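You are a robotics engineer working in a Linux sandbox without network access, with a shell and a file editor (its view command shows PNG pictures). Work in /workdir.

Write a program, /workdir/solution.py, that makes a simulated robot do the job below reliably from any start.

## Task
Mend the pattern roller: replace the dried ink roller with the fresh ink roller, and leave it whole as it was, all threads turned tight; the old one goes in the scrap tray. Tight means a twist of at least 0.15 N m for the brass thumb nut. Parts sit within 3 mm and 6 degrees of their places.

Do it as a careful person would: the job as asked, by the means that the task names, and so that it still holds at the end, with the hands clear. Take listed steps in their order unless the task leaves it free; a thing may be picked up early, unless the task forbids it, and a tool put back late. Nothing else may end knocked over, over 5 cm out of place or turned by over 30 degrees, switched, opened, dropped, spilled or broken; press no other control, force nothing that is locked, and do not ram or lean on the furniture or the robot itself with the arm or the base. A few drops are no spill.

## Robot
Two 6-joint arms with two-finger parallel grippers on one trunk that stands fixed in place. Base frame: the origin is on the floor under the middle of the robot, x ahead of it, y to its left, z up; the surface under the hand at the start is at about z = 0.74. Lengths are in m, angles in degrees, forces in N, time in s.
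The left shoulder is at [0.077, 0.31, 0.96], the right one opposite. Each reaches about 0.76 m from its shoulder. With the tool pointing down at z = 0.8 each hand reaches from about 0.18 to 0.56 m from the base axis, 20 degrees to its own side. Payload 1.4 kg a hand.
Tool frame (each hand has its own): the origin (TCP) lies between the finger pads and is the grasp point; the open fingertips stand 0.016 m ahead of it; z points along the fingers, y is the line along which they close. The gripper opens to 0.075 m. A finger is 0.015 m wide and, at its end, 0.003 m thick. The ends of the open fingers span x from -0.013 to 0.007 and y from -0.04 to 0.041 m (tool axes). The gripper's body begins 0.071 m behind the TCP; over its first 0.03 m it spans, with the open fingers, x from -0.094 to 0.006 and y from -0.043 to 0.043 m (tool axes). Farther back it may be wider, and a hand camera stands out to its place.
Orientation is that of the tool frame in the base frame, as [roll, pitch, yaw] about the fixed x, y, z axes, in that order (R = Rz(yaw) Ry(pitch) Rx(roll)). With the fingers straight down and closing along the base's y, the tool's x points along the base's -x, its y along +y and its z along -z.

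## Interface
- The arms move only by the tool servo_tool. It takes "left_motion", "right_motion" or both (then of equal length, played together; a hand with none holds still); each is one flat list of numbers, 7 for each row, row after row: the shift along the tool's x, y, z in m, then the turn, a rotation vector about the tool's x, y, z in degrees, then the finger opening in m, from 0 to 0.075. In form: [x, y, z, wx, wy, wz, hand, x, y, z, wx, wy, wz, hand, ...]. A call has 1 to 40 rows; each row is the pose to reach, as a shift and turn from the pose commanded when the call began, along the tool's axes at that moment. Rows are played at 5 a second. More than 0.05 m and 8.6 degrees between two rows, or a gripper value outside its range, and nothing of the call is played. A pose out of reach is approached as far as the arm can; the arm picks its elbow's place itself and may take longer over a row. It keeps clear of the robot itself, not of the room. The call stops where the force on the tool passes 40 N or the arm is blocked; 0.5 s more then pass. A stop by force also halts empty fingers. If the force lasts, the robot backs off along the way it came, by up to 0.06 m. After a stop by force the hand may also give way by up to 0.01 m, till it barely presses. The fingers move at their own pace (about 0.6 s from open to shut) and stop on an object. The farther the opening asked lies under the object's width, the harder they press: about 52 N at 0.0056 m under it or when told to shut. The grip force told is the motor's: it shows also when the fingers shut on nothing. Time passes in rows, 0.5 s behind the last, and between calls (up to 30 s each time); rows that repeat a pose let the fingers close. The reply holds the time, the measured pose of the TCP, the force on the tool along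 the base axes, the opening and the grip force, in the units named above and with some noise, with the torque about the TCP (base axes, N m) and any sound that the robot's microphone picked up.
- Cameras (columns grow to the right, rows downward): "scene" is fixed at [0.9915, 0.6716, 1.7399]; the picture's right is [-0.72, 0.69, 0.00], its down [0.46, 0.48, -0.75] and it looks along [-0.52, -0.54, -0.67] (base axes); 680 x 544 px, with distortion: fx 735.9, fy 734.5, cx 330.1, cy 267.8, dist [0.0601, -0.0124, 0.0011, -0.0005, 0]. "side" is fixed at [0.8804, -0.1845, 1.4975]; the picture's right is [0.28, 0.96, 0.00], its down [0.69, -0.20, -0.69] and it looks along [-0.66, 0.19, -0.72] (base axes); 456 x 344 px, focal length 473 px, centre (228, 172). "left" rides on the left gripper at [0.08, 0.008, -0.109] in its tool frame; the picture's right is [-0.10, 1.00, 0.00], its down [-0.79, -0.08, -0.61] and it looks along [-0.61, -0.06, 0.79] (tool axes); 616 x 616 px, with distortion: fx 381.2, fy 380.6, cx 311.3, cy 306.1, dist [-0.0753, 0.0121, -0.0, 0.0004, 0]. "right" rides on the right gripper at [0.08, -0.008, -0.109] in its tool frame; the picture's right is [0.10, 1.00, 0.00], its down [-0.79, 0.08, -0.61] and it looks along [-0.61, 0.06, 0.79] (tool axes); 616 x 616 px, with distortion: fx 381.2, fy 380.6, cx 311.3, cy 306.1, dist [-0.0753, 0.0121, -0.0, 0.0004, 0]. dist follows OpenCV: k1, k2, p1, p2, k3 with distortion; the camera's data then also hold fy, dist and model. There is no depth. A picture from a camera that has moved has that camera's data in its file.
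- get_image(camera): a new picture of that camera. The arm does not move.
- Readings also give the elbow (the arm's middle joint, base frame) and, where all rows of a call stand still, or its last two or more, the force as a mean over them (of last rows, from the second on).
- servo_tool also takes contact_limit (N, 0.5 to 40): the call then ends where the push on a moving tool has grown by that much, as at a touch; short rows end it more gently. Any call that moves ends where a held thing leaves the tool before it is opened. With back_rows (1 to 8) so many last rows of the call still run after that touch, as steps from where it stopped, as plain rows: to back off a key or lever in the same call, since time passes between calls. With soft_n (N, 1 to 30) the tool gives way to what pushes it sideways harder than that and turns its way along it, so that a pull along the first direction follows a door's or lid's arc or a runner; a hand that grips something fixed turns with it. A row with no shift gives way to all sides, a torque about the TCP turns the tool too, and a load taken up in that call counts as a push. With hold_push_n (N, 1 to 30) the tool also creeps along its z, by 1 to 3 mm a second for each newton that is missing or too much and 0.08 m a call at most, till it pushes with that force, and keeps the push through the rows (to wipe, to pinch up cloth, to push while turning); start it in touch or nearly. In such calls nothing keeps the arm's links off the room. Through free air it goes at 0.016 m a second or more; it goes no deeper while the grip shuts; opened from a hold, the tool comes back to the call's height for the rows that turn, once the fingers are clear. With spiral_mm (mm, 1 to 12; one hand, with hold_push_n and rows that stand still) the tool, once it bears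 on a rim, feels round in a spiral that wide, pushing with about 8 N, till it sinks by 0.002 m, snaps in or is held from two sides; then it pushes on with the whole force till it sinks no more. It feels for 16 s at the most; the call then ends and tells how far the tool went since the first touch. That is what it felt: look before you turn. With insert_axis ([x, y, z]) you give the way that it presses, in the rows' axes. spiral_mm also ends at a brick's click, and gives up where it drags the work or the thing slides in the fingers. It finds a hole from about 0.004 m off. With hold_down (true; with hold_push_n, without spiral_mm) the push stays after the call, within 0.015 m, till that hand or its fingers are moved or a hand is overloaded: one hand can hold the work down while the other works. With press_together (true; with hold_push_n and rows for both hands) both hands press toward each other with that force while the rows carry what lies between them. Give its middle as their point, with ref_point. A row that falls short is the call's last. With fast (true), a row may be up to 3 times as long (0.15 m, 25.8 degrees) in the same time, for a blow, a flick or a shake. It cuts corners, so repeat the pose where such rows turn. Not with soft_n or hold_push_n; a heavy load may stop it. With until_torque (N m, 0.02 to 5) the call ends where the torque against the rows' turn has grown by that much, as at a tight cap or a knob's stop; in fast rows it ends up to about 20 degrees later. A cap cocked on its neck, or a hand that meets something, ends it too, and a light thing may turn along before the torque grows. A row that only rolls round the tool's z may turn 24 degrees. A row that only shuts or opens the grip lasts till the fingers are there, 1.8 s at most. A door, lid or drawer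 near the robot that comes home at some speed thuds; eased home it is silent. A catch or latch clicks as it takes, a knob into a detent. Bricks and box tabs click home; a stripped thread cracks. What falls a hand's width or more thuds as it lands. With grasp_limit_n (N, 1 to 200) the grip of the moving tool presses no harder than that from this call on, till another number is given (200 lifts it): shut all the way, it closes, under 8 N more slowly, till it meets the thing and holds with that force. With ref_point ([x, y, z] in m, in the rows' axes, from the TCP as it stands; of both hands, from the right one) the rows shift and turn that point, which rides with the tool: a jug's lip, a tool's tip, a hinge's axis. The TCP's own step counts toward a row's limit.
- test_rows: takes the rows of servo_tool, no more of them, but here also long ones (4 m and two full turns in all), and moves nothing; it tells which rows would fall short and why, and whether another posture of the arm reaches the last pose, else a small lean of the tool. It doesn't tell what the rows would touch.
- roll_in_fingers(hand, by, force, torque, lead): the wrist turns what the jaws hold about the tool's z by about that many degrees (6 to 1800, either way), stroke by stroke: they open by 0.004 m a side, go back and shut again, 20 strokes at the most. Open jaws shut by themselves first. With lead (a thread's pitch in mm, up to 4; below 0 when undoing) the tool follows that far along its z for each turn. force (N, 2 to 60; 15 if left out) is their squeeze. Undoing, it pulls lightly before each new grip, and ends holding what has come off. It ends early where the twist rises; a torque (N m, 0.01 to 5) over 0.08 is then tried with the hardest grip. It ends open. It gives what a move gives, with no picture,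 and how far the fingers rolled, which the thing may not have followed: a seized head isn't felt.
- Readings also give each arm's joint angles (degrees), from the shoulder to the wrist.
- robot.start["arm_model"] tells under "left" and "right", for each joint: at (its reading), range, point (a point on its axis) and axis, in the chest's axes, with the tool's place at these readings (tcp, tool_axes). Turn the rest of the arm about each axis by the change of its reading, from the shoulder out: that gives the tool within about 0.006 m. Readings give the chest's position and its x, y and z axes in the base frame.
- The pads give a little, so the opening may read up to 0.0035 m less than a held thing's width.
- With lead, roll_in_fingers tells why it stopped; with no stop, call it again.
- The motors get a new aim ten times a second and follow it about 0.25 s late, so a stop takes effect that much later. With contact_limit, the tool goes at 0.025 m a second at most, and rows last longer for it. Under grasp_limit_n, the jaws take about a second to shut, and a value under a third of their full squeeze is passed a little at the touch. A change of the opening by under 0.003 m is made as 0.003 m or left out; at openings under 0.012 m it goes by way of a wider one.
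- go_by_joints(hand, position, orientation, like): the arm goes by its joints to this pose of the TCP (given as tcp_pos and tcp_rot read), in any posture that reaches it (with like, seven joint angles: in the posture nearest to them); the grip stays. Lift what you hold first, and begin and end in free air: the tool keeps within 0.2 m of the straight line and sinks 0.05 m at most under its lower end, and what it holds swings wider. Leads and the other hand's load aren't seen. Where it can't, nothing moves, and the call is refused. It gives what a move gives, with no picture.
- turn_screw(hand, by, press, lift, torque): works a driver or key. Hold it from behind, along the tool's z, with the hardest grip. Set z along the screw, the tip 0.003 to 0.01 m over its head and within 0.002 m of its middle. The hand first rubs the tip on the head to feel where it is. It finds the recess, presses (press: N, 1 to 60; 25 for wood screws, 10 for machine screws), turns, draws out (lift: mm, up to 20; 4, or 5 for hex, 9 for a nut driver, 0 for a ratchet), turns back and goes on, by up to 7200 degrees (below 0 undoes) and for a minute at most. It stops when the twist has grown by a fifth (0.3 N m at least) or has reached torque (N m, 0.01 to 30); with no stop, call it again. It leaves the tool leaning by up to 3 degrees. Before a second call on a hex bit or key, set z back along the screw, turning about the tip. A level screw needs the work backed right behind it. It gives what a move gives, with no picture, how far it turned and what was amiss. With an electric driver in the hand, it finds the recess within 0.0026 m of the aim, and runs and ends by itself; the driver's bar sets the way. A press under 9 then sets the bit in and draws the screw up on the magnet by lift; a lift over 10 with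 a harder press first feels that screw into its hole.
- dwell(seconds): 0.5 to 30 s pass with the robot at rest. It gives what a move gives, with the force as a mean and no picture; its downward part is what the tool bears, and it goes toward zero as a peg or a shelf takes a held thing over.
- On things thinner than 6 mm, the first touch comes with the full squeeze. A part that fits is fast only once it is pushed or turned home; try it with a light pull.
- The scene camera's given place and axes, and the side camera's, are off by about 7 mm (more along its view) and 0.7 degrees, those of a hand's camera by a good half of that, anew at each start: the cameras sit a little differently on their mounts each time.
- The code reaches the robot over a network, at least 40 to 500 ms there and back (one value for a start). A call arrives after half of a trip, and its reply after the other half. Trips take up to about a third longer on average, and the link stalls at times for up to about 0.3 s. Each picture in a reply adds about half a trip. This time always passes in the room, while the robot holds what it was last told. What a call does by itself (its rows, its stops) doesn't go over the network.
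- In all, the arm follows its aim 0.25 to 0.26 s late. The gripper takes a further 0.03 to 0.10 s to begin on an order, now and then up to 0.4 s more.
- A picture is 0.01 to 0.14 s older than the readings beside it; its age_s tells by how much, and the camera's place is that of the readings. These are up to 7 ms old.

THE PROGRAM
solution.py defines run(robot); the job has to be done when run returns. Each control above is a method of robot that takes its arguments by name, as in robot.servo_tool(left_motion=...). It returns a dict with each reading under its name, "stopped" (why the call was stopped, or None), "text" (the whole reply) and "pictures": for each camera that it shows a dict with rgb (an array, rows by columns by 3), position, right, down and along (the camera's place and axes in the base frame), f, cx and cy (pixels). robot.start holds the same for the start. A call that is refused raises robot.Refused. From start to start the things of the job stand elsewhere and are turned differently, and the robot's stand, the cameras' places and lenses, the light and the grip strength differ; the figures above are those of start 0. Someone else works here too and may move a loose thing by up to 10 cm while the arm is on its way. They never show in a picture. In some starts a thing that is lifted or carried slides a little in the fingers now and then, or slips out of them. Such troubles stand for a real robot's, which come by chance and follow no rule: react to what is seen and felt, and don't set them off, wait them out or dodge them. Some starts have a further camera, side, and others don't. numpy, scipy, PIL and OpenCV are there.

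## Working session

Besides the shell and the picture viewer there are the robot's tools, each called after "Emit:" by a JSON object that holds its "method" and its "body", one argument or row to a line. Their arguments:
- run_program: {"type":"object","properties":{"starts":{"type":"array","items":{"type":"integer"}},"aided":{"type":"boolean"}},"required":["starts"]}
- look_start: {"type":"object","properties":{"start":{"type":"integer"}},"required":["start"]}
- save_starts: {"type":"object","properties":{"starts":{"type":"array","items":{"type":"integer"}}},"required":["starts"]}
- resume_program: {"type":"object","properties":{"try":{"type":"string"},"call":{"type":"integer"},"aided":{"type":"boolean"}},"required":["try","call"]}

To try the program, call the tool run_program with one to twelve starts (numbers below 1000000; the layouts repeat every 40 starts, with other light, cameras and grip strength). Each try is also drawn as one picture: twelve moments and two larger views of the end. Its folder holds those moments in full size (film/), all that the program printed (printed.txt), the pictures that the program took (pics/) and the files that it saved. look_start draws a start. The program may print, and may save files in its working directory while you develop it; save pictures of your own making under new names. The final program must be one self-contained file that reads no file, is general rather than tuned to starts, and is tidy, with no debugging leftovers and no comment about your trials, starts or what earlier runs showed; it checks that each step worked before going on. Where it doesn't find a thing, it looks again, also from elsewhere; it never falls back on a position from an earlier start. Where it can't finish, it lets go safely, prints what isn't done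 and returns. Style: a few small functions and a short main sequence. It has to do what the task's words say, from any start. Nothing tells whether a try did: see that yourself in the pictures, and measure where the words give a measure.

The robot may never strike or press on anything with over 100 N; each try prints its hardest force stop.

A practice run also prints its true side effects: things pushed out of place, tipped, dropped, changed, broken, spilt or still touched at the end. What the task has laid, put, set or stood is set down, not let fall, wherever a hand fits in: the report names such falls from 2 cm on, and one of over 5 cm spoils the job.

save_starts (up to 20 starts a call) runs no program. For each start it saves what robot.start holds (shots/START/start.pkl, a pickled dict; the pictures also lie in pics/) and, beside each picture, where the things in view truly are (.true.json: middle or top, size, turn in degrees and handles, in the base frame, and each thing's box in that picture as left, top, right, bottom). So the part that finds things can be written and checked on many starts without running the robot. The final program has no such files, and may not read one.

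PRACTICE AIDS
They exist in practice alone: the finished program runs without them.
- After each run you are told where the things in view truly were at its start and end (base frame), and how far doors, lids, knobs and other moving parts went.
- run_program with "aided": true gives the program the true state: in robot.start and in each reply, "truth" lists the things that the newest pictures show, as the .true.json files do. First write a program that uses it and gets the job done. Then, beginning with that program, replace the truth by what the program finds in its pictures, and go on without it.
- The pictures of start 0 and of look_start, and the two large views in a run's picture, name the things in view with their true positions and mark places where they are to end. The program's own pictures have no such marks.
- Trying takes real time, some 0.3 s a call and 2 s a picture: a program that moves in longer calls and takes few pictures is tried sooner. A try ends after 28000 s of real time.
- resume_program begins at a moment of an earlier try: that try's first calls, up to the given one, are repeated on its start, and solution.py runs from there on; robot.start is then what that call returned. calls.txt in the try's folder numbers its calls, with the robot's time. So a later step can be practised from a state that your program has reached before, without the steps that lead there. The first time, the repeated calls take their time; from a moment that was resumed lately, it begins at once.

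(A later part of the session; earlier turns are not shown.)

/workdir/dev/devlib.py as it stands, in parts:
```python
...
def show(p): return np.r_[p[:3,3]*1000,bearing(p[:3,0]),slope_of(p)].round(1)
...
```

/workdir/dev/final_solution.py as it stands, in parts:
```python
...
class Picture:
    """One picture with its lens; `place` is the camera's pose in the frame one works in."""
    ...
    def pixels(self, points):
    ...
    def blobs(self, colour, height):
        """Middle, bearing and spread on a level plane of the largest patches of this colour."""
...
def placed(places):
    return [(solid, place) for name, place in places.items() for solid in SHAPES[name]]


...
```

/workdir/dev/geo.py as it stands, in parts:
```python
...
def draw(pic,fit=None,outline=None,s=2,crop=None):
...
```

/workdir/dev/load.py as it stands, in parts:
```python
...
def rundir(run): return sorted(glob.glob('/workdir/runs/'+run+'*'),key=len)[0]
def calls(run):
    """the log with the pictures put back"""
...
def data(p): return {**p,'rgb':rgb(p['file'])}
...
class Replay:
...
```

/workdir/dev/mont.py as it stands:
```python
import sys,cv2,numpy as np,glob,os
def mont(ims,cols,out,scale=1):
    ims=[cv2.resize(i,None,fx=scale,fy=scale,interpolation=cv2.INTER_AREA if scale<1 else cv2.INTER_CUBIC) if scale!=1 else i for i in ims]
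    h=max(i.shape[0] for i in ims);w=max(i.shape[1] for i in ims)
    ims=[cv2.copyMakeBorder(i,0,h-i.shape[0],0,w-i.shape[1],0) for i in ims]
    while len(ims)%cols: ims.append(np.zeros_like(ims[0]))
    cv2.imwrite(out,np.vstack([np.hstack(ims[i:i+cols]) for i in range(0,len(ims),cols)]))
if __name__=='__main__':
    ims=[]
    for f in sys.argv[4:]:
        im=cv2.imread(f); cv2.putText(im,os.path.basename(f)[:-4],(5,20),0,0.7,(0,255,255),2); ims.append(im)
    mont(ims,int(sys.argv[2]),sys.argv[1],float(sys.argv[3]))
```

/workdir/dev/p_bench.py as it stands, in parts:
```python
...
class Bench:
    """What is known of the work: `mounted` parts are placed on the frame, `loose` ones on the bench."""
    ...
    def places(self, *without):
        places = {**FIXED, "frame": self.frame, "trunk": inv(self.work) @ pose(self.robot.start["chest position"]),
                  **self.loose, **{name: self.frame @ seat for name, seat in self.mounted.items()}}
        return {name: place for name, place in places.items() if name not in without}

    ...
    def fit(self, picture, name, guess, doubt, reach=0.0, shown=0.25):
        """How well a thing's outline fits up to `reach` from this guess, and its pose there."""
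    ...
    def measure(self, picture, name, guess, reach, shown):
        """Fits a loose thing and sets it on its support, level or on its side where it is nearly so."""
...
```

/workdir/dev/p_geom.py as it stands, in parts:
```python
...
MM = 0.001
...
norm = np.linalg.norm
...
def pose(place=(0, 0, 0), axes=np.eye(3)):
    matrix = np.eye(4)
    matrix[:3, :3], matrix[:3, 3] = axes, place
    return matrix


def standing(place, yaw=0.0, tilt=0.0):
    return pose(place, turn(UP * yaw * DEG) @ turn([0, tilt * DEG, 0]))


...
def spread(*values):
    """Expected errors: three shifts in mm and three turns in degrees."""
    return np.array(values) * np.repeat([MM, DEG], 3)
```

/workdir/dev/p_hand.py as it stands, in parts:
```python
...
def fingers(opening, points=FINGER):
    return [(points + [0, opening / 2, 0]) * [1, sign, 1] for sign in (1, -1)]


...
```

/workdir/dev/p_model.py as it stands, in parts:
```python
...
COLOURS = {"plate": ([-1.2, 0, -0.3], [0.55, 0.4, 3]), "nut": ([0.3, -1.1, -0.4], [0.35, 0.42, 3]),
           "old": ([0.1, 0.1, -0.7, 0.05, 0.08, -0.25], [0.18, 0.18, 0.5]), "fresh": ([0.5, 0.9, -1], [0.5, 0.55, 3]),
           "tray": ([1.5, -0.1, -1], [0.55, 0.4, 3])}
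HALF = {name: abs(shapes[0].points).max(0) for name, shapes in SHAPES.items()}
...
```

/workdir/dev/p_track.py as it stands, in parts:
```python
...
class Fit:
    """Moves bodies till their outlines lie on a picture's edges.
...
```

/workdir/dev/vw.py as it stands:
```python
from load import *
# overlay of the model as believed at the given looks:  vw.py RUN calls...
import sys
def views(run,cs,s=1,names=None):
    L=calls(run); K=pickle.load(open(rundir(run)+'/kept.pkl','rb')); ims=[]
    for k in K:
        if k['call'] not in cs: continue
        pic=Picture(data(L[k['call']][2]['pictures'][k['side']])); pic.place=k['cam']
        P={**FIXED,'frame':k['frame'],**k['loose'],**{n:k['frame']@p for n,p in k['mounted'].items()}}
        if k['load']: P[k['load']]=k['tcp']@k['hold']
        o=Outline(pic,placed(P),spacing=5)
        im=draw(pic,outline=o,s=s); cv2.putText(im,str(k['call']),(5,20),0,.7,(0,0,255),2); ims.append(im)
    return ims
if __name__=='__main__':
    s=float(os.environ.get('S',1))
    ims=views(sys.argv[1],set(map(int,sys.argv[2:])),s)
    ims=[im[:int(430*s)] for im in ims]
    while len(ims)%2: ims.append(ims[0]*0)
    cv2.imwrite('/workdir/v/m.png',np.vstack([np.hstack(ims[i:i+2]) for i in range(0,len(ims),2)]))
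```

```bash
cd /workdir/dev; S=1 python3 vw.py 033_start0 250 254 258 262; cat p_model.py; cat load.py | head -40
```

```text
# ---------------------------------------------------------------- the things, in the work frame
# Its origin lies on the board's top under the ink roller's axle, y runs from handle to wheel.
# Shapes are given in mm.

TEAL, PURPLE, RED = np.array([[-1, 0.5, 0.5], [0, -1.2, 1.2], [1, -0.5, -0.5]])
WOOD, BROWN, BRASS = np.array([[1.7, 1.7, -3.4], [1.2, -0.2, -2], [0, 1.2, -1.2]])
WHITE, DARK, SHADE = np.array([[-0.6, 1, 0], [-0.4, -0.4, -0.4], [0, -1, -1]])
MAUVE, FACE = np.array([[-1, -1, 1.3], TEAL, -TEAL]), np.array([TEAL, -SHADE])


def prism(outline, low, high):
    return np.vstack([np.c_[outline, np.full(len(outline), z)] for z in (low, high)]) * MM


def box(x0, x1, y0, y1, low, high):
    return prism([(x0, y0), (x1, y0), (x1, y1), (x0, y1)], low, high)


def arc(radius, x=0, y=0, start=0, end=352.5):
    angles = np.arange(start, end + 1, 7.5) * DEG
    return np.c_[x + radius * np.cos(angles), y + radius * np.sin(angles)]


def lathe(*rings, y=0):
    """A round shape from pairs of radius and height."""
    return np.vstack([prism(arc(radius, 0, y), height - 0.01, height) for radius, height in rings])


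def roller(paint):
    body = lathe(*((radius, side * z) for side in (-1, 1) for radius, z in ((14.5, 11.1), (13.3, 12.3), (7, 12.7))))
    return [Solid(body, paint), *(Solid(lathe((radius, z)), colour) for z in (-12.75, 12.75)
                                  for radius, colour in ((7.1, -1.5 * DARK), (4.35, DARK)))]


BENCH_TOP, TABLE = 0.74, -9 * MM
STUD, WHEEL = -44.7, 43.9
CHEEK = np.vstack([arc(8, 8, 51.7, 0, 90), arc(8, -8, 51.7, 90, 180), arc(16, 0, -48.7, 180, 360)])
SQUARE = np.vstack([arc(12, 30.7 * x, 30.7 * y, start, start + 90)
                    for x, y, start in ((1, 1, 0), (-1, 1, 90), (-1, -1, 180), (1, -1, 270))])
POSTS = {"nut": Solid(lathe((3.1, 36), (3.1, 51), (2, 52.8), y=STUD), -TEAL),
         "fresh": Solid(lathe((4.05, 6), (4.05, 35)), -TEAL)}
SHAPES = {
    "board": [Solid(box(-160, 39.7, -271.2, 168.8, -9, 0), WOOD, 0.3)],
    "stops": [Solid(prism(arc(3.5, -80.3, 119.2), 0, 11), BROWN, 2),
              *(Solid(box(-115.3, -65.5, y, y + 6.7, 0, 7.7), BROWN) for y in (-74.9, 5.4)),
              *(Solid(box(x, x + 7.7, y, y + 17.6, 0, 7.4), BROWN) for x in (-24.4, 16.7) for y in (-55.3, 33.1))],
    "frame": [Solid(lathe((25.2, 33.5), y=WHEEL), WHITE), Solid(lathe((28.5, 8), (28.5, 33), y=WHEEL)),
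              Solid(prism(CHEEK, 0, 6), TEAL, 0.5), Solid(prism(CHEEK, 5.9, 6), FACE, 0.5),
              Solid(box(-13, 13, -58.8, -32.5, 6, 36)), Solid(box(-13, 13, -156, -58, 8, 34)),
              Solid(box(-10, 10, 59, 68, 0, 7.4)), *POSTS.values(),
              *(Solid(lathe((2.5, 34), (2.5, 41.5), (1.5, 43.5), y=y)) for y in (0, WHEEL))],
    "plate": [Solid(prism(CHEEK, -3, 3), TEAL), Solid(prism(CHEEK, 2.9, 3), FACE),
              *(Solid(lathe((radius, 3), y=y), SHADE, 2) for radius, y in ((3.45, STUD), (3, 0), (3, WHEEL)))],
    "nut": [Solid(lathe((7, -5), (11.1, -3.4), (11.9, -2.6), (11.9, 4.2), (11.1, 5)), BRASS),
            *(Solid(lathe((3.23, z)), DARK) for z in (-5.02, 5.02))],
    "trunk": [Solid(box(-150, 153, -440, 440, -170, -110))],
    "old": roller(MAUVE),
    "fresh": roller(PURPLE),
    "tray": [Solid(np.vstack([prism(SQUARE * 0.95, -12, -11), prism(SQUARE, 8.5, 9.5)]), RED, hollow=True),
             Solid(prism(SQUARE * 0.9, -12, -8)),
             *(Solid(box(*sides, 4, 9.5)) for near in (-42, 38)
               for sides in ((near, near + 4, -35, 35), (-35, 35, near, near + 4)))],
}
# Middle and range of log(r / g), log(b / g) and brightness.
COLOURS = {"plate": ([-1.2, 0, -0.3], [0.55, 0.4, 3]), "nut": ([0.3, -1.1, -0.4], [0.35, 0.42, 3]),
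           "old": ([0.1, 0.1, -0.7, 0.05, 0.08, -0.25], [0.18, 0.18, 0.5]), "fresh": ([0.5, 0.9, -1], [0.5, 0.55, 3]),
           "tray": ([1.5, -0.1, -1], [0.55, 0.4, 3])}
HALF = {name: abs(shapes[0].points).max(0) for name, shapes in SHAPES.items()}
SEATS = {"plate": pose(UP * 39 * MM), "nut": pose(np.array([0, STUD, 47.3]) * MM),
         "old": pose(UP * 21 * MM), "fresh": pose(UP * 21 * MM)}
FIXED = {"board": HERE, "stops": HERE}
ROUND = ("nut", "old", "fresh")
THREAD = 6 * MM
FLIP = standing((0, 0, 0), 0, 180)


def placed(places):
    return [(solid, place) for name, place in places.items() for solid in SHAPES[name]]


class Relief:
    """The height of all that stands on the bench, on a millimetre grid."""

    def __init__(self, places):
        levels = np.full((1200, 1200), TABLE, np.float32)
        corners = [apply(place, solid.points) for solid, place in placed(places) if not solid.hollow]
        for points in sorted(corners, key=lambda points: points[:, 2].max()):
            cv2.fillConvexPoly(levels, cv2.convexHull(self.cells(points)), points[:, 2].max())
        self.levels = {0: levels}

    @staticmethod
    def cells(points):
        return (points[..., :2] / MM + 600).round().clip(0, 1199).astype(np.int32)

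    def under(self, points, margin=0):
        """The height of what lies within `margin` mm under each point."""
        if margin not in self.levels:
            patch = cv2.getStructuringElement(cv2.MORPH_ELLIPSE, (2 * margin + 1, 2 * margin + 1))
            self.levels[margin] = cv2.dilate(self.levels[0], patch)
        u, v = self.cells(points).T
        return self.levels[margin][v, u]

    def over(self, points, margin=0):
        return (points[:, 2] - self.under(points, margin)).min()

    def room(self, points):
        """The free space beside the points, in mm."""
        return next((margin for margin in (8, 5, 3, 1) if self.over(points, margin) > 0), 0)


import sys,pickle,glob,os,json,time
sys.path.insert(0,'/workdir/dev')
for _p in('geom','track','model','hand','bench','plan'):
    if os.path.exists('/workdir/dev/p_%s.py'%_p): exec(compile(open('/workdir/dev/p_%s.py'%_p).read(),'p_%s.py'%_p,'exec'))
exec(open('/workdir/dev/devlib.py').read())
VERBOSE=[0]
def note(*a):
    if VERBOSE[0]: print(fmt(a))
def truth(*a): return ''
def keep(*a): pass
from mont import mont
np.set_printoptions(precision=2,suppress=True,linewidth=170)
def rgb(f): return cv2.imread(f)[...,::-1].copy()
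def rundir(run): return sorted(glob.glob('/workdir/runs/'+run+'*'),key=len)[0]
def calls(run):
    """the log with the pictures put back"""
    d=rundir(run)
    L=pickle.load(open(d+'/log.pkl','rb')); fs=sorted(glob.glob(d+'/pics/*.png'),key=lambda f:int(os.path.basename(f).split('_')[0]))
    n=sum(1 for c in L if c[0]=='get_image'); later=fs[len(fs)-n:]; k=0
    for name,kw,r in L:
        if name=='get_image':
            assert kw['camera'] in later[k]; r['pictures'][kw['camera']]['file']=later[k]; k+=1
    for c,p in L[0][2]['pictures'].items(): p['file']=d+'/pics/000_%s.png'%c
    return L
def data(p): return {**p,'rgb':rgb(p['file'])}
def draw(pic,fit=None,outline=None,s=2):
    im=cv2.resize(pic.rgb[...,::-1].astype(np.uint8),None,fx=s,fy=s,interpolation=cv2.INTER_CUBIC)
    for f in (fit if isinstance(fit,list) else [fit] if fit else []):
        o=f.outline
        if not hasattr(f,'found') or len(f.found)!=len(o.pixels): continue
        for p,ok in zip(o.pixels,f.found): cv2.circle(im,tuple(((p+.5)*s-.5).round().astype(int).tolist()),1,(0,255,0) if ok else (255,0,255),-1)
    if outline is not None:
        for p in outline.pixels: cv2.circle(im,tuple(((p+.5)*s-.5).round().astype(int).tolist()),1,(255,0,0),-1)
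    return im
def shot(s):
    st=pickle.load(open('/workdir/shots/%d/start.pkl'%s,'rb')); T={}
    for c in st['pictures']: T.update({t['name']:t for t in json.load(open('/workdir/shots/%d/pics/000_%s.true.json'%(s,c)))['things']})
    c=T['pattern roller board']['centre']; return st,T,pose([c[0]+.06,c[1]+.051,.749])
class Replay:
    def __init__(s,start): s.start=start; s.next=None
```

View /workdir/v/m.png

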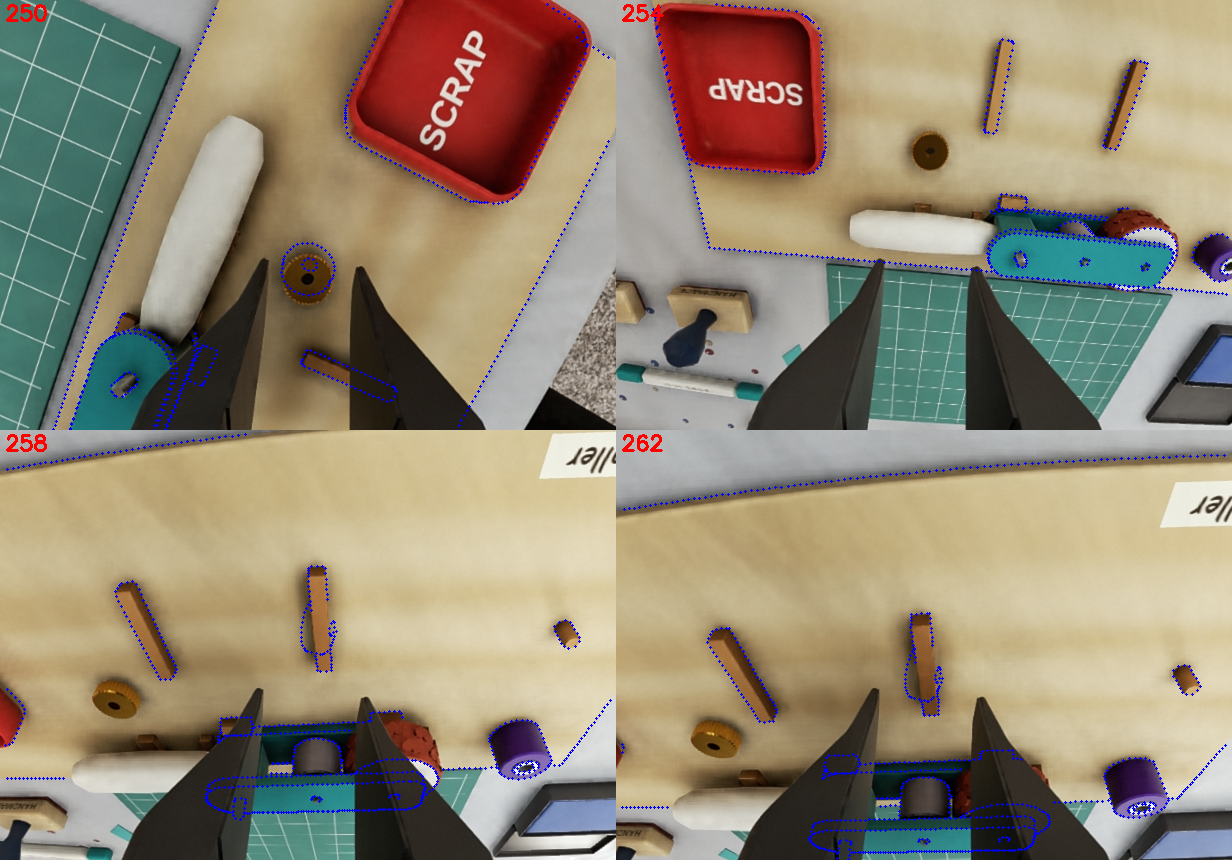

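```bash
cd /workdir/dev; cat p_head.py p_geom.py p_track.py
```

```text
"""Mends the pattern roller.

Thumb nut and side plate come off, the dried ink roller goes into the scrap tray, the fresh one onto
its axle, and plate and nut go back on. The motors' readings are too coarse for these fits, so the
hands' cameras steer: the outlines of the things are laid on the pictures' edges, which tells where
the hand, the work and the load truly are.
"""
from collections import namedtuple
from contextlib import suppress
from functools import lru_cache
from itertools import islice, product
from operator import itemgetter

import cv2
import numpy as np
from scipy.ndimage import gaussian_filter1d
from scipy.spatial import ConvexHull
from scipy.spatial.transform import Rotation

MM = 0.001
DEG = np.pi / 180
UP = np.array([0.0, 0.0, 1.0])
HERE = np.eye(4)
inv = np.linalg.inv
norm = np.linalg.norm
first = itemgetter(0)


class Trouble(Exception):
    """A step that can't be finished."""


class Slip(Exception):
    """The load has left the fingers."""


# ---------------------------------------------------------------- poses

def turn(vector):
    return cv2.Rodrigues(np.asarray(vector, float))[0]


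def turn_of(matrix):
    return Rotation.from_matrix(matrix[:3, :3]).as_rotvec()


def pose(place=(0, 0, 0), axes=np.eye(3)):
    matrix = np.eye(4)
    matrix[:3, :3], matrix[:3, 3] = axes, place
    return matrix


def standing(place, yaw=0.0, tilt=0.0):
    return pose(place, turn(UP * yaw * DEG) @ turn([0, tilt * DEG, 0]))


def apply(matrix, points):
    return np.asarray(points) @ matrix[:3, :3].T + matrix[:3, 3]


def twist(step, pivot):
    """The motion that shifts by step[:3] and turns by step[3:], in the axes of the pivot pose."""
    return pivot @ pose(step[:3], turn(step[3:])) @ inv(pivot)


def shifted(place, step):
    return pose(place[:3, 3] + step[:3], turn(step[3:]) @ place[:3, :3])


def gap(goal, now):
    """The step by which one pose is shifted to another."""
    return np.r_[goal[:3, 3] - now[:3, 3], turn_of(goal[:3, :3] @ now[:3, :3].T)]


def raised(place, height):
    return pose(UP * height) @ place


def bearing(vector):
    return np.arctan2(vector[1], vector[0]) / DEG


def slope_of(place):
    """The angle between a pose's z and the upward line."""
    return np.arccos(np.clip(place[2, 2], -1, 1)) / DEG


def tilt_of(place):
    return min(slope_of(place), 180 - slope_of(place))


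def spread(*values):
    """Expected errors: three shifts in mm and three turns in degrees."""
    return np.array(values) * np.repeat([MM, DEG], 3)


# ---------------------------------------------------------------- fitting shapes to pictures

class Solid:
    """A convex shape. `paint` holds up to three weightings of log(r, g, b) that make it stand out by about 1."""

    def __init__(self, points, paint=None, weight=1.0, hollow=False):
        self.points, self.paint, self.weight, self.hollow = np.array(points, float), paint, weight, hollow
        self.faces = np.unique(ConvexHull(self.points).equations.round(7), axis=0)
        random = np.random.default_rng(0)
        ends, share = self.points[random.integers(len(points), size=(2, 200))], random.random((200, 1))
        self.cloud = np.vstack([self.points, ends[0] * share + ends[1] * (1 - share)])

    def rim(self, place, eye):
        """Pairs of corner numbers round the outline, as seen from above."""
        rays = apply(place, self.points) - eye
        flat = rays[:, :2] / np.maximum(-rays[:, 2:], MM)
        ring = ConvexHull(flat).vertices
        return np.c_[ring, np.roll(ring, -1)]

    def hides(self, place, eye, points):
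        eye, points = apply(inv(place), eye), apply(inv(place), points)
        depth = points @ self.faces[:, :3].T + self.faces[:, 3] + 0.3 * MM
        rate = (eye - points) @ self.faces[:, :3].T + 1e-12
        cross = -depth / rate
        enter = np.where(rate < 0, cross, 0).max(1)
        return np.maximum(enter, 0) < np.where(rate > 0, cross, 1).min(1)


class Picture:
    """One picture with its lens; `place` is the camera's pose in the frame one works in."""

    def __init__(self, data):
        self.rgb = data["rgb"].astype(np.float32)
        self.log = np.log(cv2.GaussianBlur(self.rgb, (0, 0), 0.8) + 12)
        self.focus = np.array([data["f"], data.get("fy", data["f"])])
        self.centre = np.array([data["cx"], data["cy"]])
        self.dist = np.array(data.get("dist", np.zeros(5)), float)
        axes = np.array([data["right"], data["down"], data["along"]]).T
        self.place = pose(data["position"], Rotation.from_matrix(axes).as_matrix())
        self.free = np.ones(self.rgb.shape[:2], np.uint8)

    def pixels(self, points):
        local = apply(inv(self.place), points)
        x, y = np.moveaxis(local[..., :2] / np.maximum(local[..., 2:], MM), -1, 0).clip(-1.5, 1.5)
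        k1, k2, p1, p2, k3 = self.dist
        r = x * x + y * y
        gain = 1 + r * (k1 + r * (k2 + r * k3))
        bent = [x * gain + 2 * p1 * x * y + p2 * (r + 2 * x * x),
                y * gain + p1 * (r + 2 * y * y) + 2 * p2 * x * y]
        return np.stack(bent, -1) * self.focus + self.centre

    def on_level(self, pixels, height):
        """Where the rays through these pixels meet a level plane."""
        flat = (np.reshape(pixels, (-1, 1, 2)) - self.centre) / self.focus
        flat = cv2.undistortPoints(flat, np.eye(3), self.dist).reshape(-1, 2)
        rays = np.c_[flat, np.ones(len(flat))] @ self.place[:3, :3].T
        eye = self.place[:3, 3]
        return eye + rays * ((height - eye[2]) / np.minimum(rays[:, 2], -0.02))[:, None]

    def shows(self, pixels, margin=4):
        size = np.array(self.free.shape[::-1])
        u, v = np.clip(pixels, 0, size - 1).astype(int).T
        return ((pixels > margin) & (pixels < size - 1 - margin)).all(1) & (self.free[v, u] > 0)

    def blobs(self, colour, height):
        """Middle, bearing and spread on a level plane of the largest patches of this colour."""
        red, green, blue = np.moveaxis(self.log, -1, 0)
        tones = np.stack([red - green, blue - green, green - np.percentile(green, 75)], -1)
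        for tone in np.reshape(colour[0], (-1, 3)):
            like = (norm((tones - tone) / colour[1], axis=2) < 1) & (self.free > 0)
            _, labels, stats, _ = cv2.connectedComponentsWithStats(like.astype(np.uint8))
            for label in 1 + np.argsort(-stats[1:, 4])[:12]:
                if stats[label, 4] >= 12:
                    points = self.on_level(np.argwhere(labels == label)[:, ::-1], height)
                    sizes, axes = np.linalg.eigh(np.cov(points[:, :2].T))
                    yield points.mean(0), bearing(axes[:, 1]), np.sqrt(sizes[1])

    def mask(self, points, margin=3):
        """Leaves out the part of the picture that these points span."""
        hull = cv2.convexHull(self.pixels(points).round().astype(np.int32))
        cv2.fillConvexPoly(self.free, hull, 0)
        cv2.polylines(self.free, [hull], True, 0, 2 * margin)

    @staticmethod
    def read(image, pixels):
        u, v = np.moveaxis(pixels.astype(np.float32), -1, 0)
        return cv2.remap(image, u, v, cv2.INTER_LINEAR, borderMode=cv2.BORDER_REPLICATE)


class Outline:
    """Points along the visible outline of placed solids, with their outward normals in a picture."""

    def __init__(self, picture, solids, others=(), spacing=3.0):
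        eye, rows = picture.place[:3, 3], []
        for number, (solid, place) in enumerate(solids):
            if solid.paint is None:
                continue
            pairs = solid.rim(place, eye)
            a, b = apply(place, solid.points[pairs.T])
            length = norm(b - a, axis=1) / norm((a + b) / 2 - eye, axis=1) * picture.focus[0]
            ends = np.r_[0, np.cumsum(length)]
            at = np.arange(spacing / 2, ends[-1], spacing)
            side = np.searchsorted(ends, at) - 1
            share = (at - ends[side]) / length[side]
            along = (b - a)[side]
            rows.append(np.c_[a[side] + along * share[:, None], along / norm(along, axis=1)[:, None],
                              np.tile([*np.resize(solid.paint, 9), solid.weight, number], (len(at), 1))])
        whole, rows = len(rows[0]), np.vstack(rows)
        rows = rows[picture.shows(picture.pixels(rows[:, :3]))]
        for solid, place in [*solids, *others]:
            if len(rows) and not solid.hollow:
                rows = rows[~solid.hides(place, eye, rows[:, :3])]
        self.points, self.paint = rows[:, :3], rows[:, 6:15].reshape(-1, 3, 3)
        self.weight, self.number = rows[:, 15], rows[:, 16].astype(int)
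        self.pixels, self.shown = picture.pixels(self.points), (self.number == 0).sum() / max(whole, 1)
        along = picture.pixels(self.points + rows[:, 3:6] * 1e-5) - self.pixels
        self.normal = np.c_[-along[:, 1], along[:, 0]] / (norm(along, axis=1)[:, None] + 1e-12)
        self.picture = picture

    def slopes(self, pivot):
        """How far each point moves outward, in pixels, for each part of a twist about the pivot."""
        moved = [self.picture.pixels(apply(twist(step, pivot), self.points)) for step in np.eye(6) * 1e-5]
        return np.einsum("knc,nc->nk", moved - self.pixels, self.normal) / 1e-5

    def across(self, image, offsets):
        pixels = self.pixels[:, None] + self.normal[:, None] * offsets[..., None]
        return self.picture.read(image, pixels)

    def drops(self, strip, span):
        """How much the paint falls off outward, over `span` places of a strip of log colours."""
        level = np.einsum("ntc,nkc->knt", strip, self.paint)
        return (level[..., :-span] - level[..., span:]).max(0)

    def contrast(self, reach):
        """How much each place across the outline looks like the solid's edge, from 0 to 1."""
        offsets = np.arange(-reach - 2.0, reach + 3)
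        drops, free = self.drops(self.across(self.picture.log, offsets), 4), self.across(self.picture.free, offsets)
        return (drops * free[:, :-4] * free[:, 4:] * 1.5 - 0.2).clip(0, 1)

    def edges(self):
        """The edge's offset at each point to a fraction of a pixel, and how clear that edge is."""
        offsets = np.arange(-5, 5.1, 0.5)
        strip = gaussian_filter1d(self.across(self.picture.rgb, offsets), 1.2, axis=1)
        logs, change = np.log(strip + 12), norm(strip[:, 2:] - strip[:, :-2], axis=2)
        strength = change[:, 3:-3] * (self.drops(logs, 4)[:, 2:-2] * 3).clip(0, 1)
        rows, best = np.arange(len(strip)), (strength * np.exp(-(offsets[4:-4] / 4) ** 2)).argmax(1)
        a, b, c = (change[rows, best + k] for k in (2, 3, 4))
        shift = ((a - c) / np.minimum(2 * (a - 2 * b + c), -1e-6)).clip(-1, 1)
        return offsets[best + 4] + shift * 0.5, (self.drops(logs, 8)[rows, best] * 3 - 0.5).clip(0, 1)


def search(outline, slopes, spread, reach):
    """The twist that lays the outline best on edges up to `reach` pixels away."""
    score = outline.contrast(reach) * outline.weight[:, None]
    rows, random = np.arange(len(score)), np.random.default_rng(0)
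    best, width = np.zeros((1, len(spread))), reach / 4
    bend = slopes.T @ (slopes * outline.weight[:, None]) / outline.weight.sum()
    while width > 0.8:
        smooth = np.pad(gaussian_filter1d(score, width, axis=1), ((0, 0), (1, 1)))
        root = np.linalg.cholesky(inv(bend / (1.3 * width) ** 2 + np.diag(spread ** -2.0)))
        for _ in range(3):
            tries = best[random.integers(len(best), size=300)] + random.normal(size=(300, len(spread))) @ root.T
            tries = np.vstack([best, tries])
            where = (tries @ slopes.T + reach + 1.5).clip(0, 2 * reach + 2).astype(int)
            value = smooth[rows, where].sum(1) * np.exp(-0.01 * ((tries / spread) ** 2).sum(1))
            best = tries[np.argsort(-value)[:12]]
        width /= 1.7
    return best[0]


class Fit:
    """Moves bodies till their outlines lie on a picture's edges.

    A body is (placed solids, pivot pose, spread); the first one carries the others along.
    `motions` are the results, `match` is the share of the outline that found its edge.
    """

    def __init__(self, picture, bodies, reach=0, others=()):
        self.bodies, self.motions = bodies, [HERE] * len(bodies)
        self.owner = np.repeat(np.arange(len(bodies)), [len(body[0]) for body in bodies])
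        self.spread = np.concatenate([body[2] for body in bodies]) + 1e-7
        for span, cut in [(reach, 0), (reach // 3, 0), (0, 3.0), (0, 1.8), (0, 1.2)]:
            if not cut and span < 4:
                continue
            totals = [self.motions[0]] + [self.motions[0] @ motion for motion in self.motions[1:]]
            solids = [(solid, total @ place) for total, body in zip(totals, bodies) for solid, place in body[0]]
            self.outline = outline = Outline(picture, solids, others, 4.0 if span else 2.5)
            if len(outline.points) < 8:
                self.match = self.seen = 0
                return
            slopes = np.hstack([outline.slopes(total @ body[1]) * (self.owner[outline.number, None] * k == k * k)
                                for k, (total, body) in enumerate(zip(totals, bodies))])
            steps = search(outline, slopes, self.spread, span) if span else self.refine(slopes, cut)
            self.motions = [motion @ twist(step, body[1])
                            for motion, step, body in zip(self.motions, steps.reshape(-1, 6), bodies)]

    def refine(self, slopes, cut):
        so_far = np.concatenate([gap(inv(body[1]) @ motion @ body[1], HERE)
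                                 for motion, body in zip(self.motions, self.bodies)])
        offset, clear = self.outline.edges()
        step = np.zeros(len(so_far))
        for _ in range(6):
            miss = offset - slopes @ step
            weight = self.outline.weight * clear * (1 - (miss / cut).clip(-1, 1) ** 2) ** 2
            bend = slopes.T @ (slopes * weight[:, None]) + np.diag(self.spread ** -2.0)
            step = np.linalg.solve(bend, slopes.T @ (weight * offset) - so_far / self.spread ** 2)
        self.found = (abs(miss) < 1.2) & (clear > 0.3)
        self.match, self.seen = self.found.mean(), self.found.sum()
        return step
```

```bash
cd /workdir/dev; cat devlib.py rec.py | head -80; ls -t t*.py | head -5; cat t64.py | head -40
```

```text
NAMES={'plate':'side plate','nut':'brass thumb nut','old':'dried ink roller','fresh':'fresh ink roller','tray':'scrap tray','frame':'roller frame'}
def mmdeg(g): return np.r_[g[:3]*1000,g[3:]/DEG]
def show(p): return np.r_[p[:3,3]*1000,bearing(p[:3,0]),slope_of(p)].round(1)
def ft(h): return np.array(h.reply[h.side+'_ft_force']),np.array(h.reply[h.side+'_wrist_torque']),h.opening*1000,h.reply[h.side+'_gripper_force']
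def fmt(a): return ' '.join(np.array2string(x,precision=2,suppress_small=True,max_line_width=200) if isinstance(x,np.ndarray) else ('%.2f'%x if isinstance(x,float) else str(x)) for x in a)
INK=[]


# ---- development only: records every call
import pickle as _pk, time as _tm
_run=run
NOTES=[]; KEPT=[]
class _Rec:
    def __init__(s,robot): s._r=robot; s.start=robot.start; s.Refused=robot.Refused; s.log=[('start',{},robot.start)]; s.truth=robot.start.get('truth'); s.clock=0
    def __getattr__(s,name):
        f=getattr(s._r,name)
        def call(**kw):
            try: r=f(**kw)
            except s._r.Refused as e: s.log.append((name,kw,e.args)); raise
            s.truth=r.get('truth') or s.truth; s.clock=r.get('clock',s.clock)
            s.log.append((name,kw,{**r,'pictures':{c:{**p,'rgb':None} for c,p in r['pictures'].items()}}))
            for k in r:
                if 'sound' in k or 'hear' in k or 'micro' in k: note('SOUND',k,r[k])
            return r
        return call
_R=[None]
def note(*a): NOTES.append('%3d %3ds '%(len(_R[0].log)-1,_R[0].clock)+fmt(a))
def truth(b,name):
    T={t['name']:t for t in _R[0].truth or []}; t=T.get(NAMES[name])
    if not t: return ''
    if not hasattr(_R[0],'W') or not isinstance(_R[0].__dict__.get('W'),np.ndarray):
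        c=[x for x in _R[0].log[0][2].get('truth',[]) if x['name']=='pattern roller board'][0]['centre']; _R[0].W=np.array([c[0]+.06,c[1]+.051,.749])
    return 'T(%d,%d,%d %d/%d)'%(*np.round((t['centre']-_R[0].W)*1000),t['yaw'],t['tilt'])
def keep(b,h,pic): KEPT.append(dict(call=len(_R[0].log)-1,side=h.side,cam=pic.place,tcp=h.place,read=h.read,mount=h.mount,opening=h.opening,load=h.load,hold=h.hold,frame=b.frame,mounted=dict(b.mounted),loose=dict(b.loose),work=b.work,hands=[{k:v for k,v in x.__dict__.items() if k in('mount','error','sent','grip','checked','load','hold')} for x in b.hands]))
def run(robot):
    _R[0]=r=_Rec(robot); r.W=None; t0=_tm.time()
    try: _run(r)
    finally:
        note('real time',_tm.time()-t0)
        open('notes.txt','w').write('\n'.join(NOTES)+'\n')
        r.log[0]=('start',{},{**robot.start,'pictures':{c:{**p,'rgb':None} for c,p in robot.start['pictures'].items()}})
        _pk.dump(r.log,open('log.pkl','wb')); _pk.dump(KEPT,open('kept.pkl','wb'))
t66.py
t65.py
t64.py
t63.py
t62.py
from t63 import *
import collections
name=sys.argv[1]; want=set(map(int,sys.argv[2:]))
bad={'plate':[(14,-67,10.9,-1.8),(38,-62.1,13.3,11),(3,-62.1,22.9,12.8),(38,-55.2,-10.1,10.8),(38,-42.8,-17.9,10.3),(10,-41.9,20.3,2.3),(0,-34.9,-31.6,6.5),(0,-57.6,20.2,-2.3),(21,4.4,8.7,-.7)]}
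for s,b,p in cases(name,150 if name=='plate' else 120):
    if name=='plate' and not any(s==k[0] and abs(p[0,3]*1000-k[1])<.1 and abs(p[1,3]*1000-k[2])<.1 for k in bad[name]): continue
    if name=='nut' and (slope_of(p)<6 or plan_for(b,name)): continue
    rel=Relief(b.places(name)); C=collections.Counter(); best=-99
    for way in ways_to_take(name,p):
        take,depth=grasp(name,p,way,rel); best=max(best,depth*1000)
        if depth<=1.5*MM: C['depth']+=1; continue
        if not rel.room(apply(take,gripper_round(name))): C['room']+=1; continue
        if max(ease(h,name,take,rel) for h in b.hands)<0: C['reach']+=1; continue
        C['ok']+=1
    print(s,show(p),round(bearing(p[:3,2])),dict(C),round(best,1),len(list(takes_of(b,name,p,ways_to_take(name,p),rel))),flush=True)
```

```bash
cd /workdir/dev; cat > rp.py <<'E'
from load import *
# rebuilds the bench as believed at a look of a run
_C={}
def state(run,call):
    if run not in _C: _C.clear(); _C[run]=calls(run),pickle.load(open(rundir(run)+'/kept.pkl','rb'))
    L,K=_C[run]; k=[k for k in K if k['call']==call][0]
    b=Bench(Replay(L[0][2])); b.work,b.frame,b.loose,b.mounted=k['work'],k['frame'],dict(k['loose']),dict(k['mounted'])
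    pic=Picture(data(L[call][2]['pictures'][k['side']])); pic.place=k['mount']
    for points in fingers(k['opening']): cv2.fillPoly(pic.free,[pic.pixels(points[:9]).round().astype(np.int32)],0)
    pic.free[400:]=0; pic.free=cv2.erode(pic.free,np.ones((7,7),np.uint8)); pic.place=k['cam']
    return b,pic,k
E
cat > t67.py <<'E'
from rp import *
b,pic,k=state('033_start0',254)
name='nut'
for middle,axis,width in pic.blobs(COLOURS[name],HALF[name][2]):
    print('blob',middle*1000,axis,width*1000)
g=standing(np.array([-50,-107,5])*MM,0,0)
print(b.measure(pic,name,g,15*MM,.6)[0],b.fit(pic,name,g,spread(6,6,4,8,8,10),15*MM,.6)[0])
u=pic.pixels(g[:3,3]).astype(int); print(u)
patch=pic.log[u[1]-20:u[1]+21:4,u[0]-20:u[0]+21:4]
print((patch[...,0]-patch[...,1]).round(2)); print((patch[...,2]-patch[...,1]).round(2))
E
python3 t67.py
```

```text
blob [ -49.4  -107.72    5.01] -175.80337690675898 6.000807631567217
blob [-87.47   5.66   5.01] 179.93527065126477 12.307961926686978
blob [-112.01    5.63    5.01] -175.80927623949606 1.379537097006293
0.6174999999999999 0.65
[314 150]
[[0.1  0.11 0.12 0.15 0.18 0.2  0.17 0.12 0.1  0.1  0.09]
 [0.11 0.13 0.2  0.35 0.36 0.39 0.39 0.28 0.16 0.1  0.09]
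 [0.13 0.19 0.39 0.51 0.44 0.42 0.42 0.43 0.34 0.12 0.09]
 [0.14 0.34 0.49 0.42 0.42 0.43 0.42 0.43 0.44 0.24 0.09]
 [0.19 0.51 0.43 0.43 0.42 0.37 0.4  0.43 0.41 0.35 0.09]
 [0.22 0.51 0.43 0.42 0.34 0.22 0.37 0.41 0.41 0.41 0.09]
 [0.21 0.5  0.44 0.43 0.37 0.38 0.42 0.42 0.41 0.39 0.09]
 [0.16 0.4  0.43 0.42 0.43 0.43 0.41 0.43 0.42 0.29 0.08]
 [0.13 0.24 0.45 0.42 0.4  0.41 0.42 0.42 0.43 0.15 0.09]
 [0.13 0.14 0.24 0.45 0.42 0.41 0.44 0.42 0.17 0.09 0.08]
 [0.12 0.13 0.13 0.17 0.23 0.23 0.2  0.14 0.1  0.08 0.07]]
[[-0.26 -0.28 -0.28 -0.3  -0.36 -0.39 -0.35 -0.29 -0.28 -0.27 -0.26]
 [-0.26 -0.26 -0.36 -0.65 -0.77 -0.91 -0.9  -0.56 -0.32 -0.27 -0.25]
 [-0.27 -0.35 -0.79 -1.23 -1.12 -1.04 -1.06 -1.18 -0.77 -0.28 -0.24]
 [-0.28 -0.59 -1.22 -1.06 -1.04 -1.01 -1.03 -1.07 -1.22 -0.48 -0.24]
 [-0.33 -1.04 -1.07 -1.05 -1.01 -0.86 -0.97 -1.05 -1.04 -0.85 -0.25]
 [-0.38 -1.18 -1.11 -1.04 -0.7  -0.36 -0.78 -1.03 -1.09 -1.1  -0.24]
 [-0.36 -1.17 -1.08 -1.09 -0.71 -0.7  -0.87 -1.02 -1.1  -1.07 -0.23]
 [-0.3  -0.86 -1.08 -1.05 -1.06 -1.05 -1.06 -1.04 -1.11 -0.66 -0.23]
 [-0.27 -0.42 -1.18 -1.1  -1.05 -1.05 -1.08 -1.04 -1.16 -0.33 -0.24]
 [-0.28 -0.29 -0.45 -1.16 -1.09 -1.04 -1.12 -1.08 -0.34 -0.25 -0.23]
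 [-0.29 -0.29 -0.28 -0.33 -0.43 -0.47 -0.4  -0.31 -0.25 -0.24 -0.22]]
```

```bash
cd /workdir/dev; cat > t67.py <<'E'
from rp import *
ims=[]
for call in (250,254,258,262):
    b,pic,k=state('033_start0',call)
    name='nut'
    g=standing(np.array([-50,-107,5])*MM,0,0)
    for doubt,reach in ((spread(6,6,4,8,8,10),30),(spread(2,2,0,0,0,3),8)):
        f=Fit(pic,[(placed({name:g}),pose(g[:3,3]),doubt)],reach,placed(b.places(name,'board')))
        print(call,f.match,f.seen,show(f.motions[0]@g))
        u=(pic.pixels(g[:3,3])*4).astype(int); im=draw(pic,f,s=4); ims.append(np.pad(im,((150,150),(150,150),(0,0)))[u[1]:u[1]+300,u[0]:u[0]+300])
cv2.imwrite('/workdir/v/m.png',np.vstack([np.hstack(ims[0::2]),np.hstack(ims[1::2])]))
E
python3 t67.py
```

```text
250 0.8947368421052632 68 [ -51.5 -106.7   -7.1    4.1    6.4]
250 0.4175824175824176 38 [ -50.4 -108.2    5.     0.3    0. ]
254 0.4838709677419355 30 [ -47.9 -106.5    4.     3.     7.3]
254 0.5714285714285714 36 [ -49.9 -108.4    5.     0.1    0. ]
258 0.9722222222222222 70 [ -50.5 -107.5    5.3   -0.7    1.2]
258 0.9722222222222222 70 [ -50.2 -107.8    5.    -0.1    0. ]
262 0.9054054054054054 67 [ -50.6 -107.5    5.4    1.6    1.1]
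262 0.9594594594594594 71 [ -50.  -108.     5.     0.1    0. ]
```

View /workdir/v/m.png

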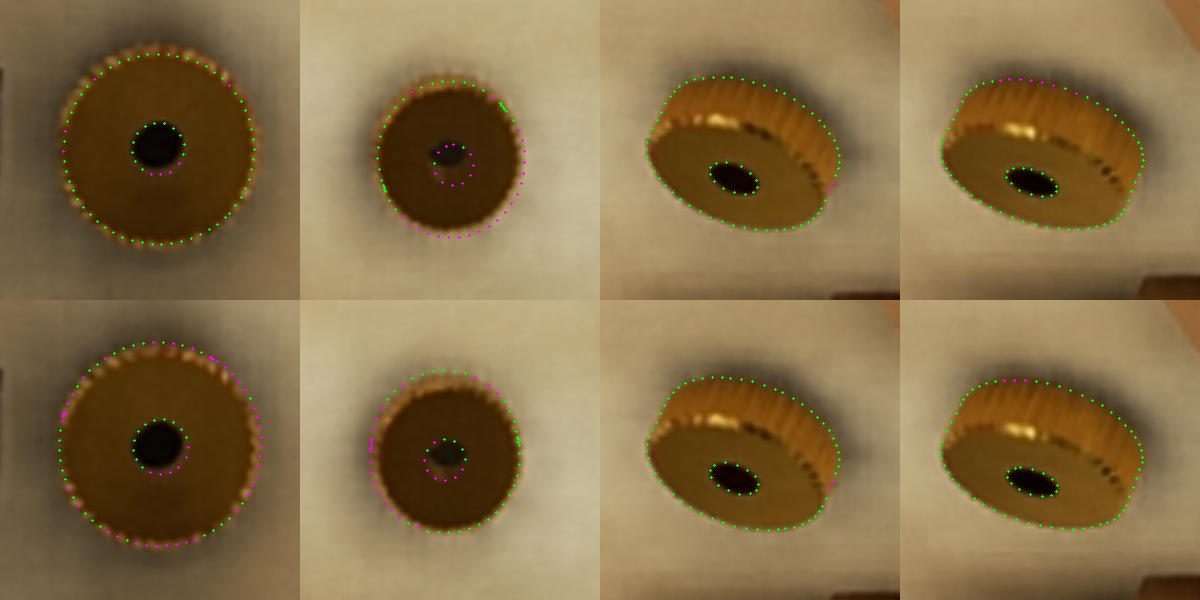

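```bash
cd /workdir/dev; ls ../runs/030_start2003 ../runs/033_start0; du -sh ../runs; df -h /workdir | tail -1; cat > t68.py <<'E'
import glob,re,numpy as np,collections,pickle
C=collections.Counter()
for f in sorted(glob.glob('/workdir/runs/0[23]*/notes.txt')):
    seqs=[]
    for l in open(f):
        if 'lifted?' in l:
            v=[float(x) for x in l[l.index('[')+1:l.index(']')].split()]
            if v[1]==0 and v[2]==0: seqs.append([])
            if seqs: seqs[-1].append((v[1],v[2]))
    for s in seqs:
        C[len(s)-1]+=1
        if len(s)>4 or s[-1][1]>1: print(f.split('/')[-2],s)
print(C)
for f in sorted(glob.glob('/workdir/runs/*/log.pkl')):
    try: L=pickle.load(open(f,'rb'))
    except Exception: continue
    P=[t['centre'] for c in L if isinstance(c[2],dict) for t in c[2].get('truth') or [] if t['name']=='pattern roller board']
    if P:
        d=np.linalg.norm(np.array(P)-P[0],axis=1).max()*1000
        if d>2.5: print(f,d.round())
E
python3 t68.py
```

```text
../runs/030_start2003:
calls.txt
film
film.png
pics
printed.txt
solution.py

../runs/033_start0:
calls.txt
film
film.png
kept.pkl
log.pkl
notes.txt
pics
printed.txt
solution.py
6.8G	../runs
/dev/vda        252G  8.5G   73G  11% /
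023_start77 [(0.0, 0.0), (1.07, 1.67), (2.92, 2.55), (6.11, 2.72)]
025_start0 [(0.0, 0.0), (2.41, 1.02), (6.22, 1.33)]
025_start0 [(0.0, 0.0), (-3.73, 0.92), (-3.91, 1.14), (-4.59, 0.59), (-5.13, 0.21), (-4.38, -1.42)]
026_start35 [(0.0, 0.0), (0.49, 0.1), (0.18, 3.05), (3.78, 6.42)]
026_start35 [(0.0, 0.0), (0.47, 0.46), (0.5, -0.1), (0.43, -0.07), (0.28, -0.84), (-0.09, -1.24)]
026_start6 [(0.0, 0.0), (-4.95, -1.39), (-4.73, -4.76), (-4.3, -4.32), (-2.4, -2.46), (2.14, -4.73)]
027_start1001 [(0.0, 0.0), (0.57, 0.25), (1.19, 0.72), (3.84, 3.48)]
027_start1031 [(0.0, 0.0), (0.04, 0.5), (4.14, 1.01)]
028_start0 [(0.0, 0.0), (-0.14, 0.12), (3.69, 1.04)]
028_start35 [(0.0, 0.0), (-5.64, -1.47), (-0.05, -2.65), (2.83, -2.26), (6.38, -1.57)]
031_start3 [(0.0, 0.0), (-3.34, -0.36), (-4.9, -0.54), (-1.06, -0.44), (2.85, -0.63), (6.65, -0.66)]
031_start3 [(0.0, 0.0), (-0.2, 0.32), (-0.01, 0.65), (0.6, 0.5), (3.32, 0.61), (7.72, 0.38)]
032_start10 [(0.0, 0.0), (0.17, 1.48), (5.24, 1.66)]
032_start10 [(0.0, 0.0), (3.91, 2.06)]
033_start0 [(0.0, 0.0), (0.06, -0.15), (0.07, -0.0), (0.14, 0.05), (0.28, 0.05), (0.39, 0.24)]
033_start3 [(0.0, 0.0), (0.74, 0.05), (3.43, -0.43), (8.27, 1.13)]
033_start3 [(0.0, 0.0), (0.01, 0.0), (0.22, -0.08), (-2.52, -0.16), (1.53, -0.17), (5.52, -0.22)]
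033_start3 [(0.0, 0.0), (-0.37, -0.59), (-0.3, 0.25), (0.03, 0.59), (3.35, 0.75), (6.48, 0.62)]
Counter({2: 195, 3: 31, 5: 8, 1: 6, 4: 1})Traceback (most recent call last):
  File "/workdir/dev/t68.py", line 17, in <module>
    P=[t['centre'] for c in L if isinstance(c[2],dict) for t in c[2].get('truth') or [] if t['name']=='pattern roller board']
                                            ~^^^
KeyError: 2
```

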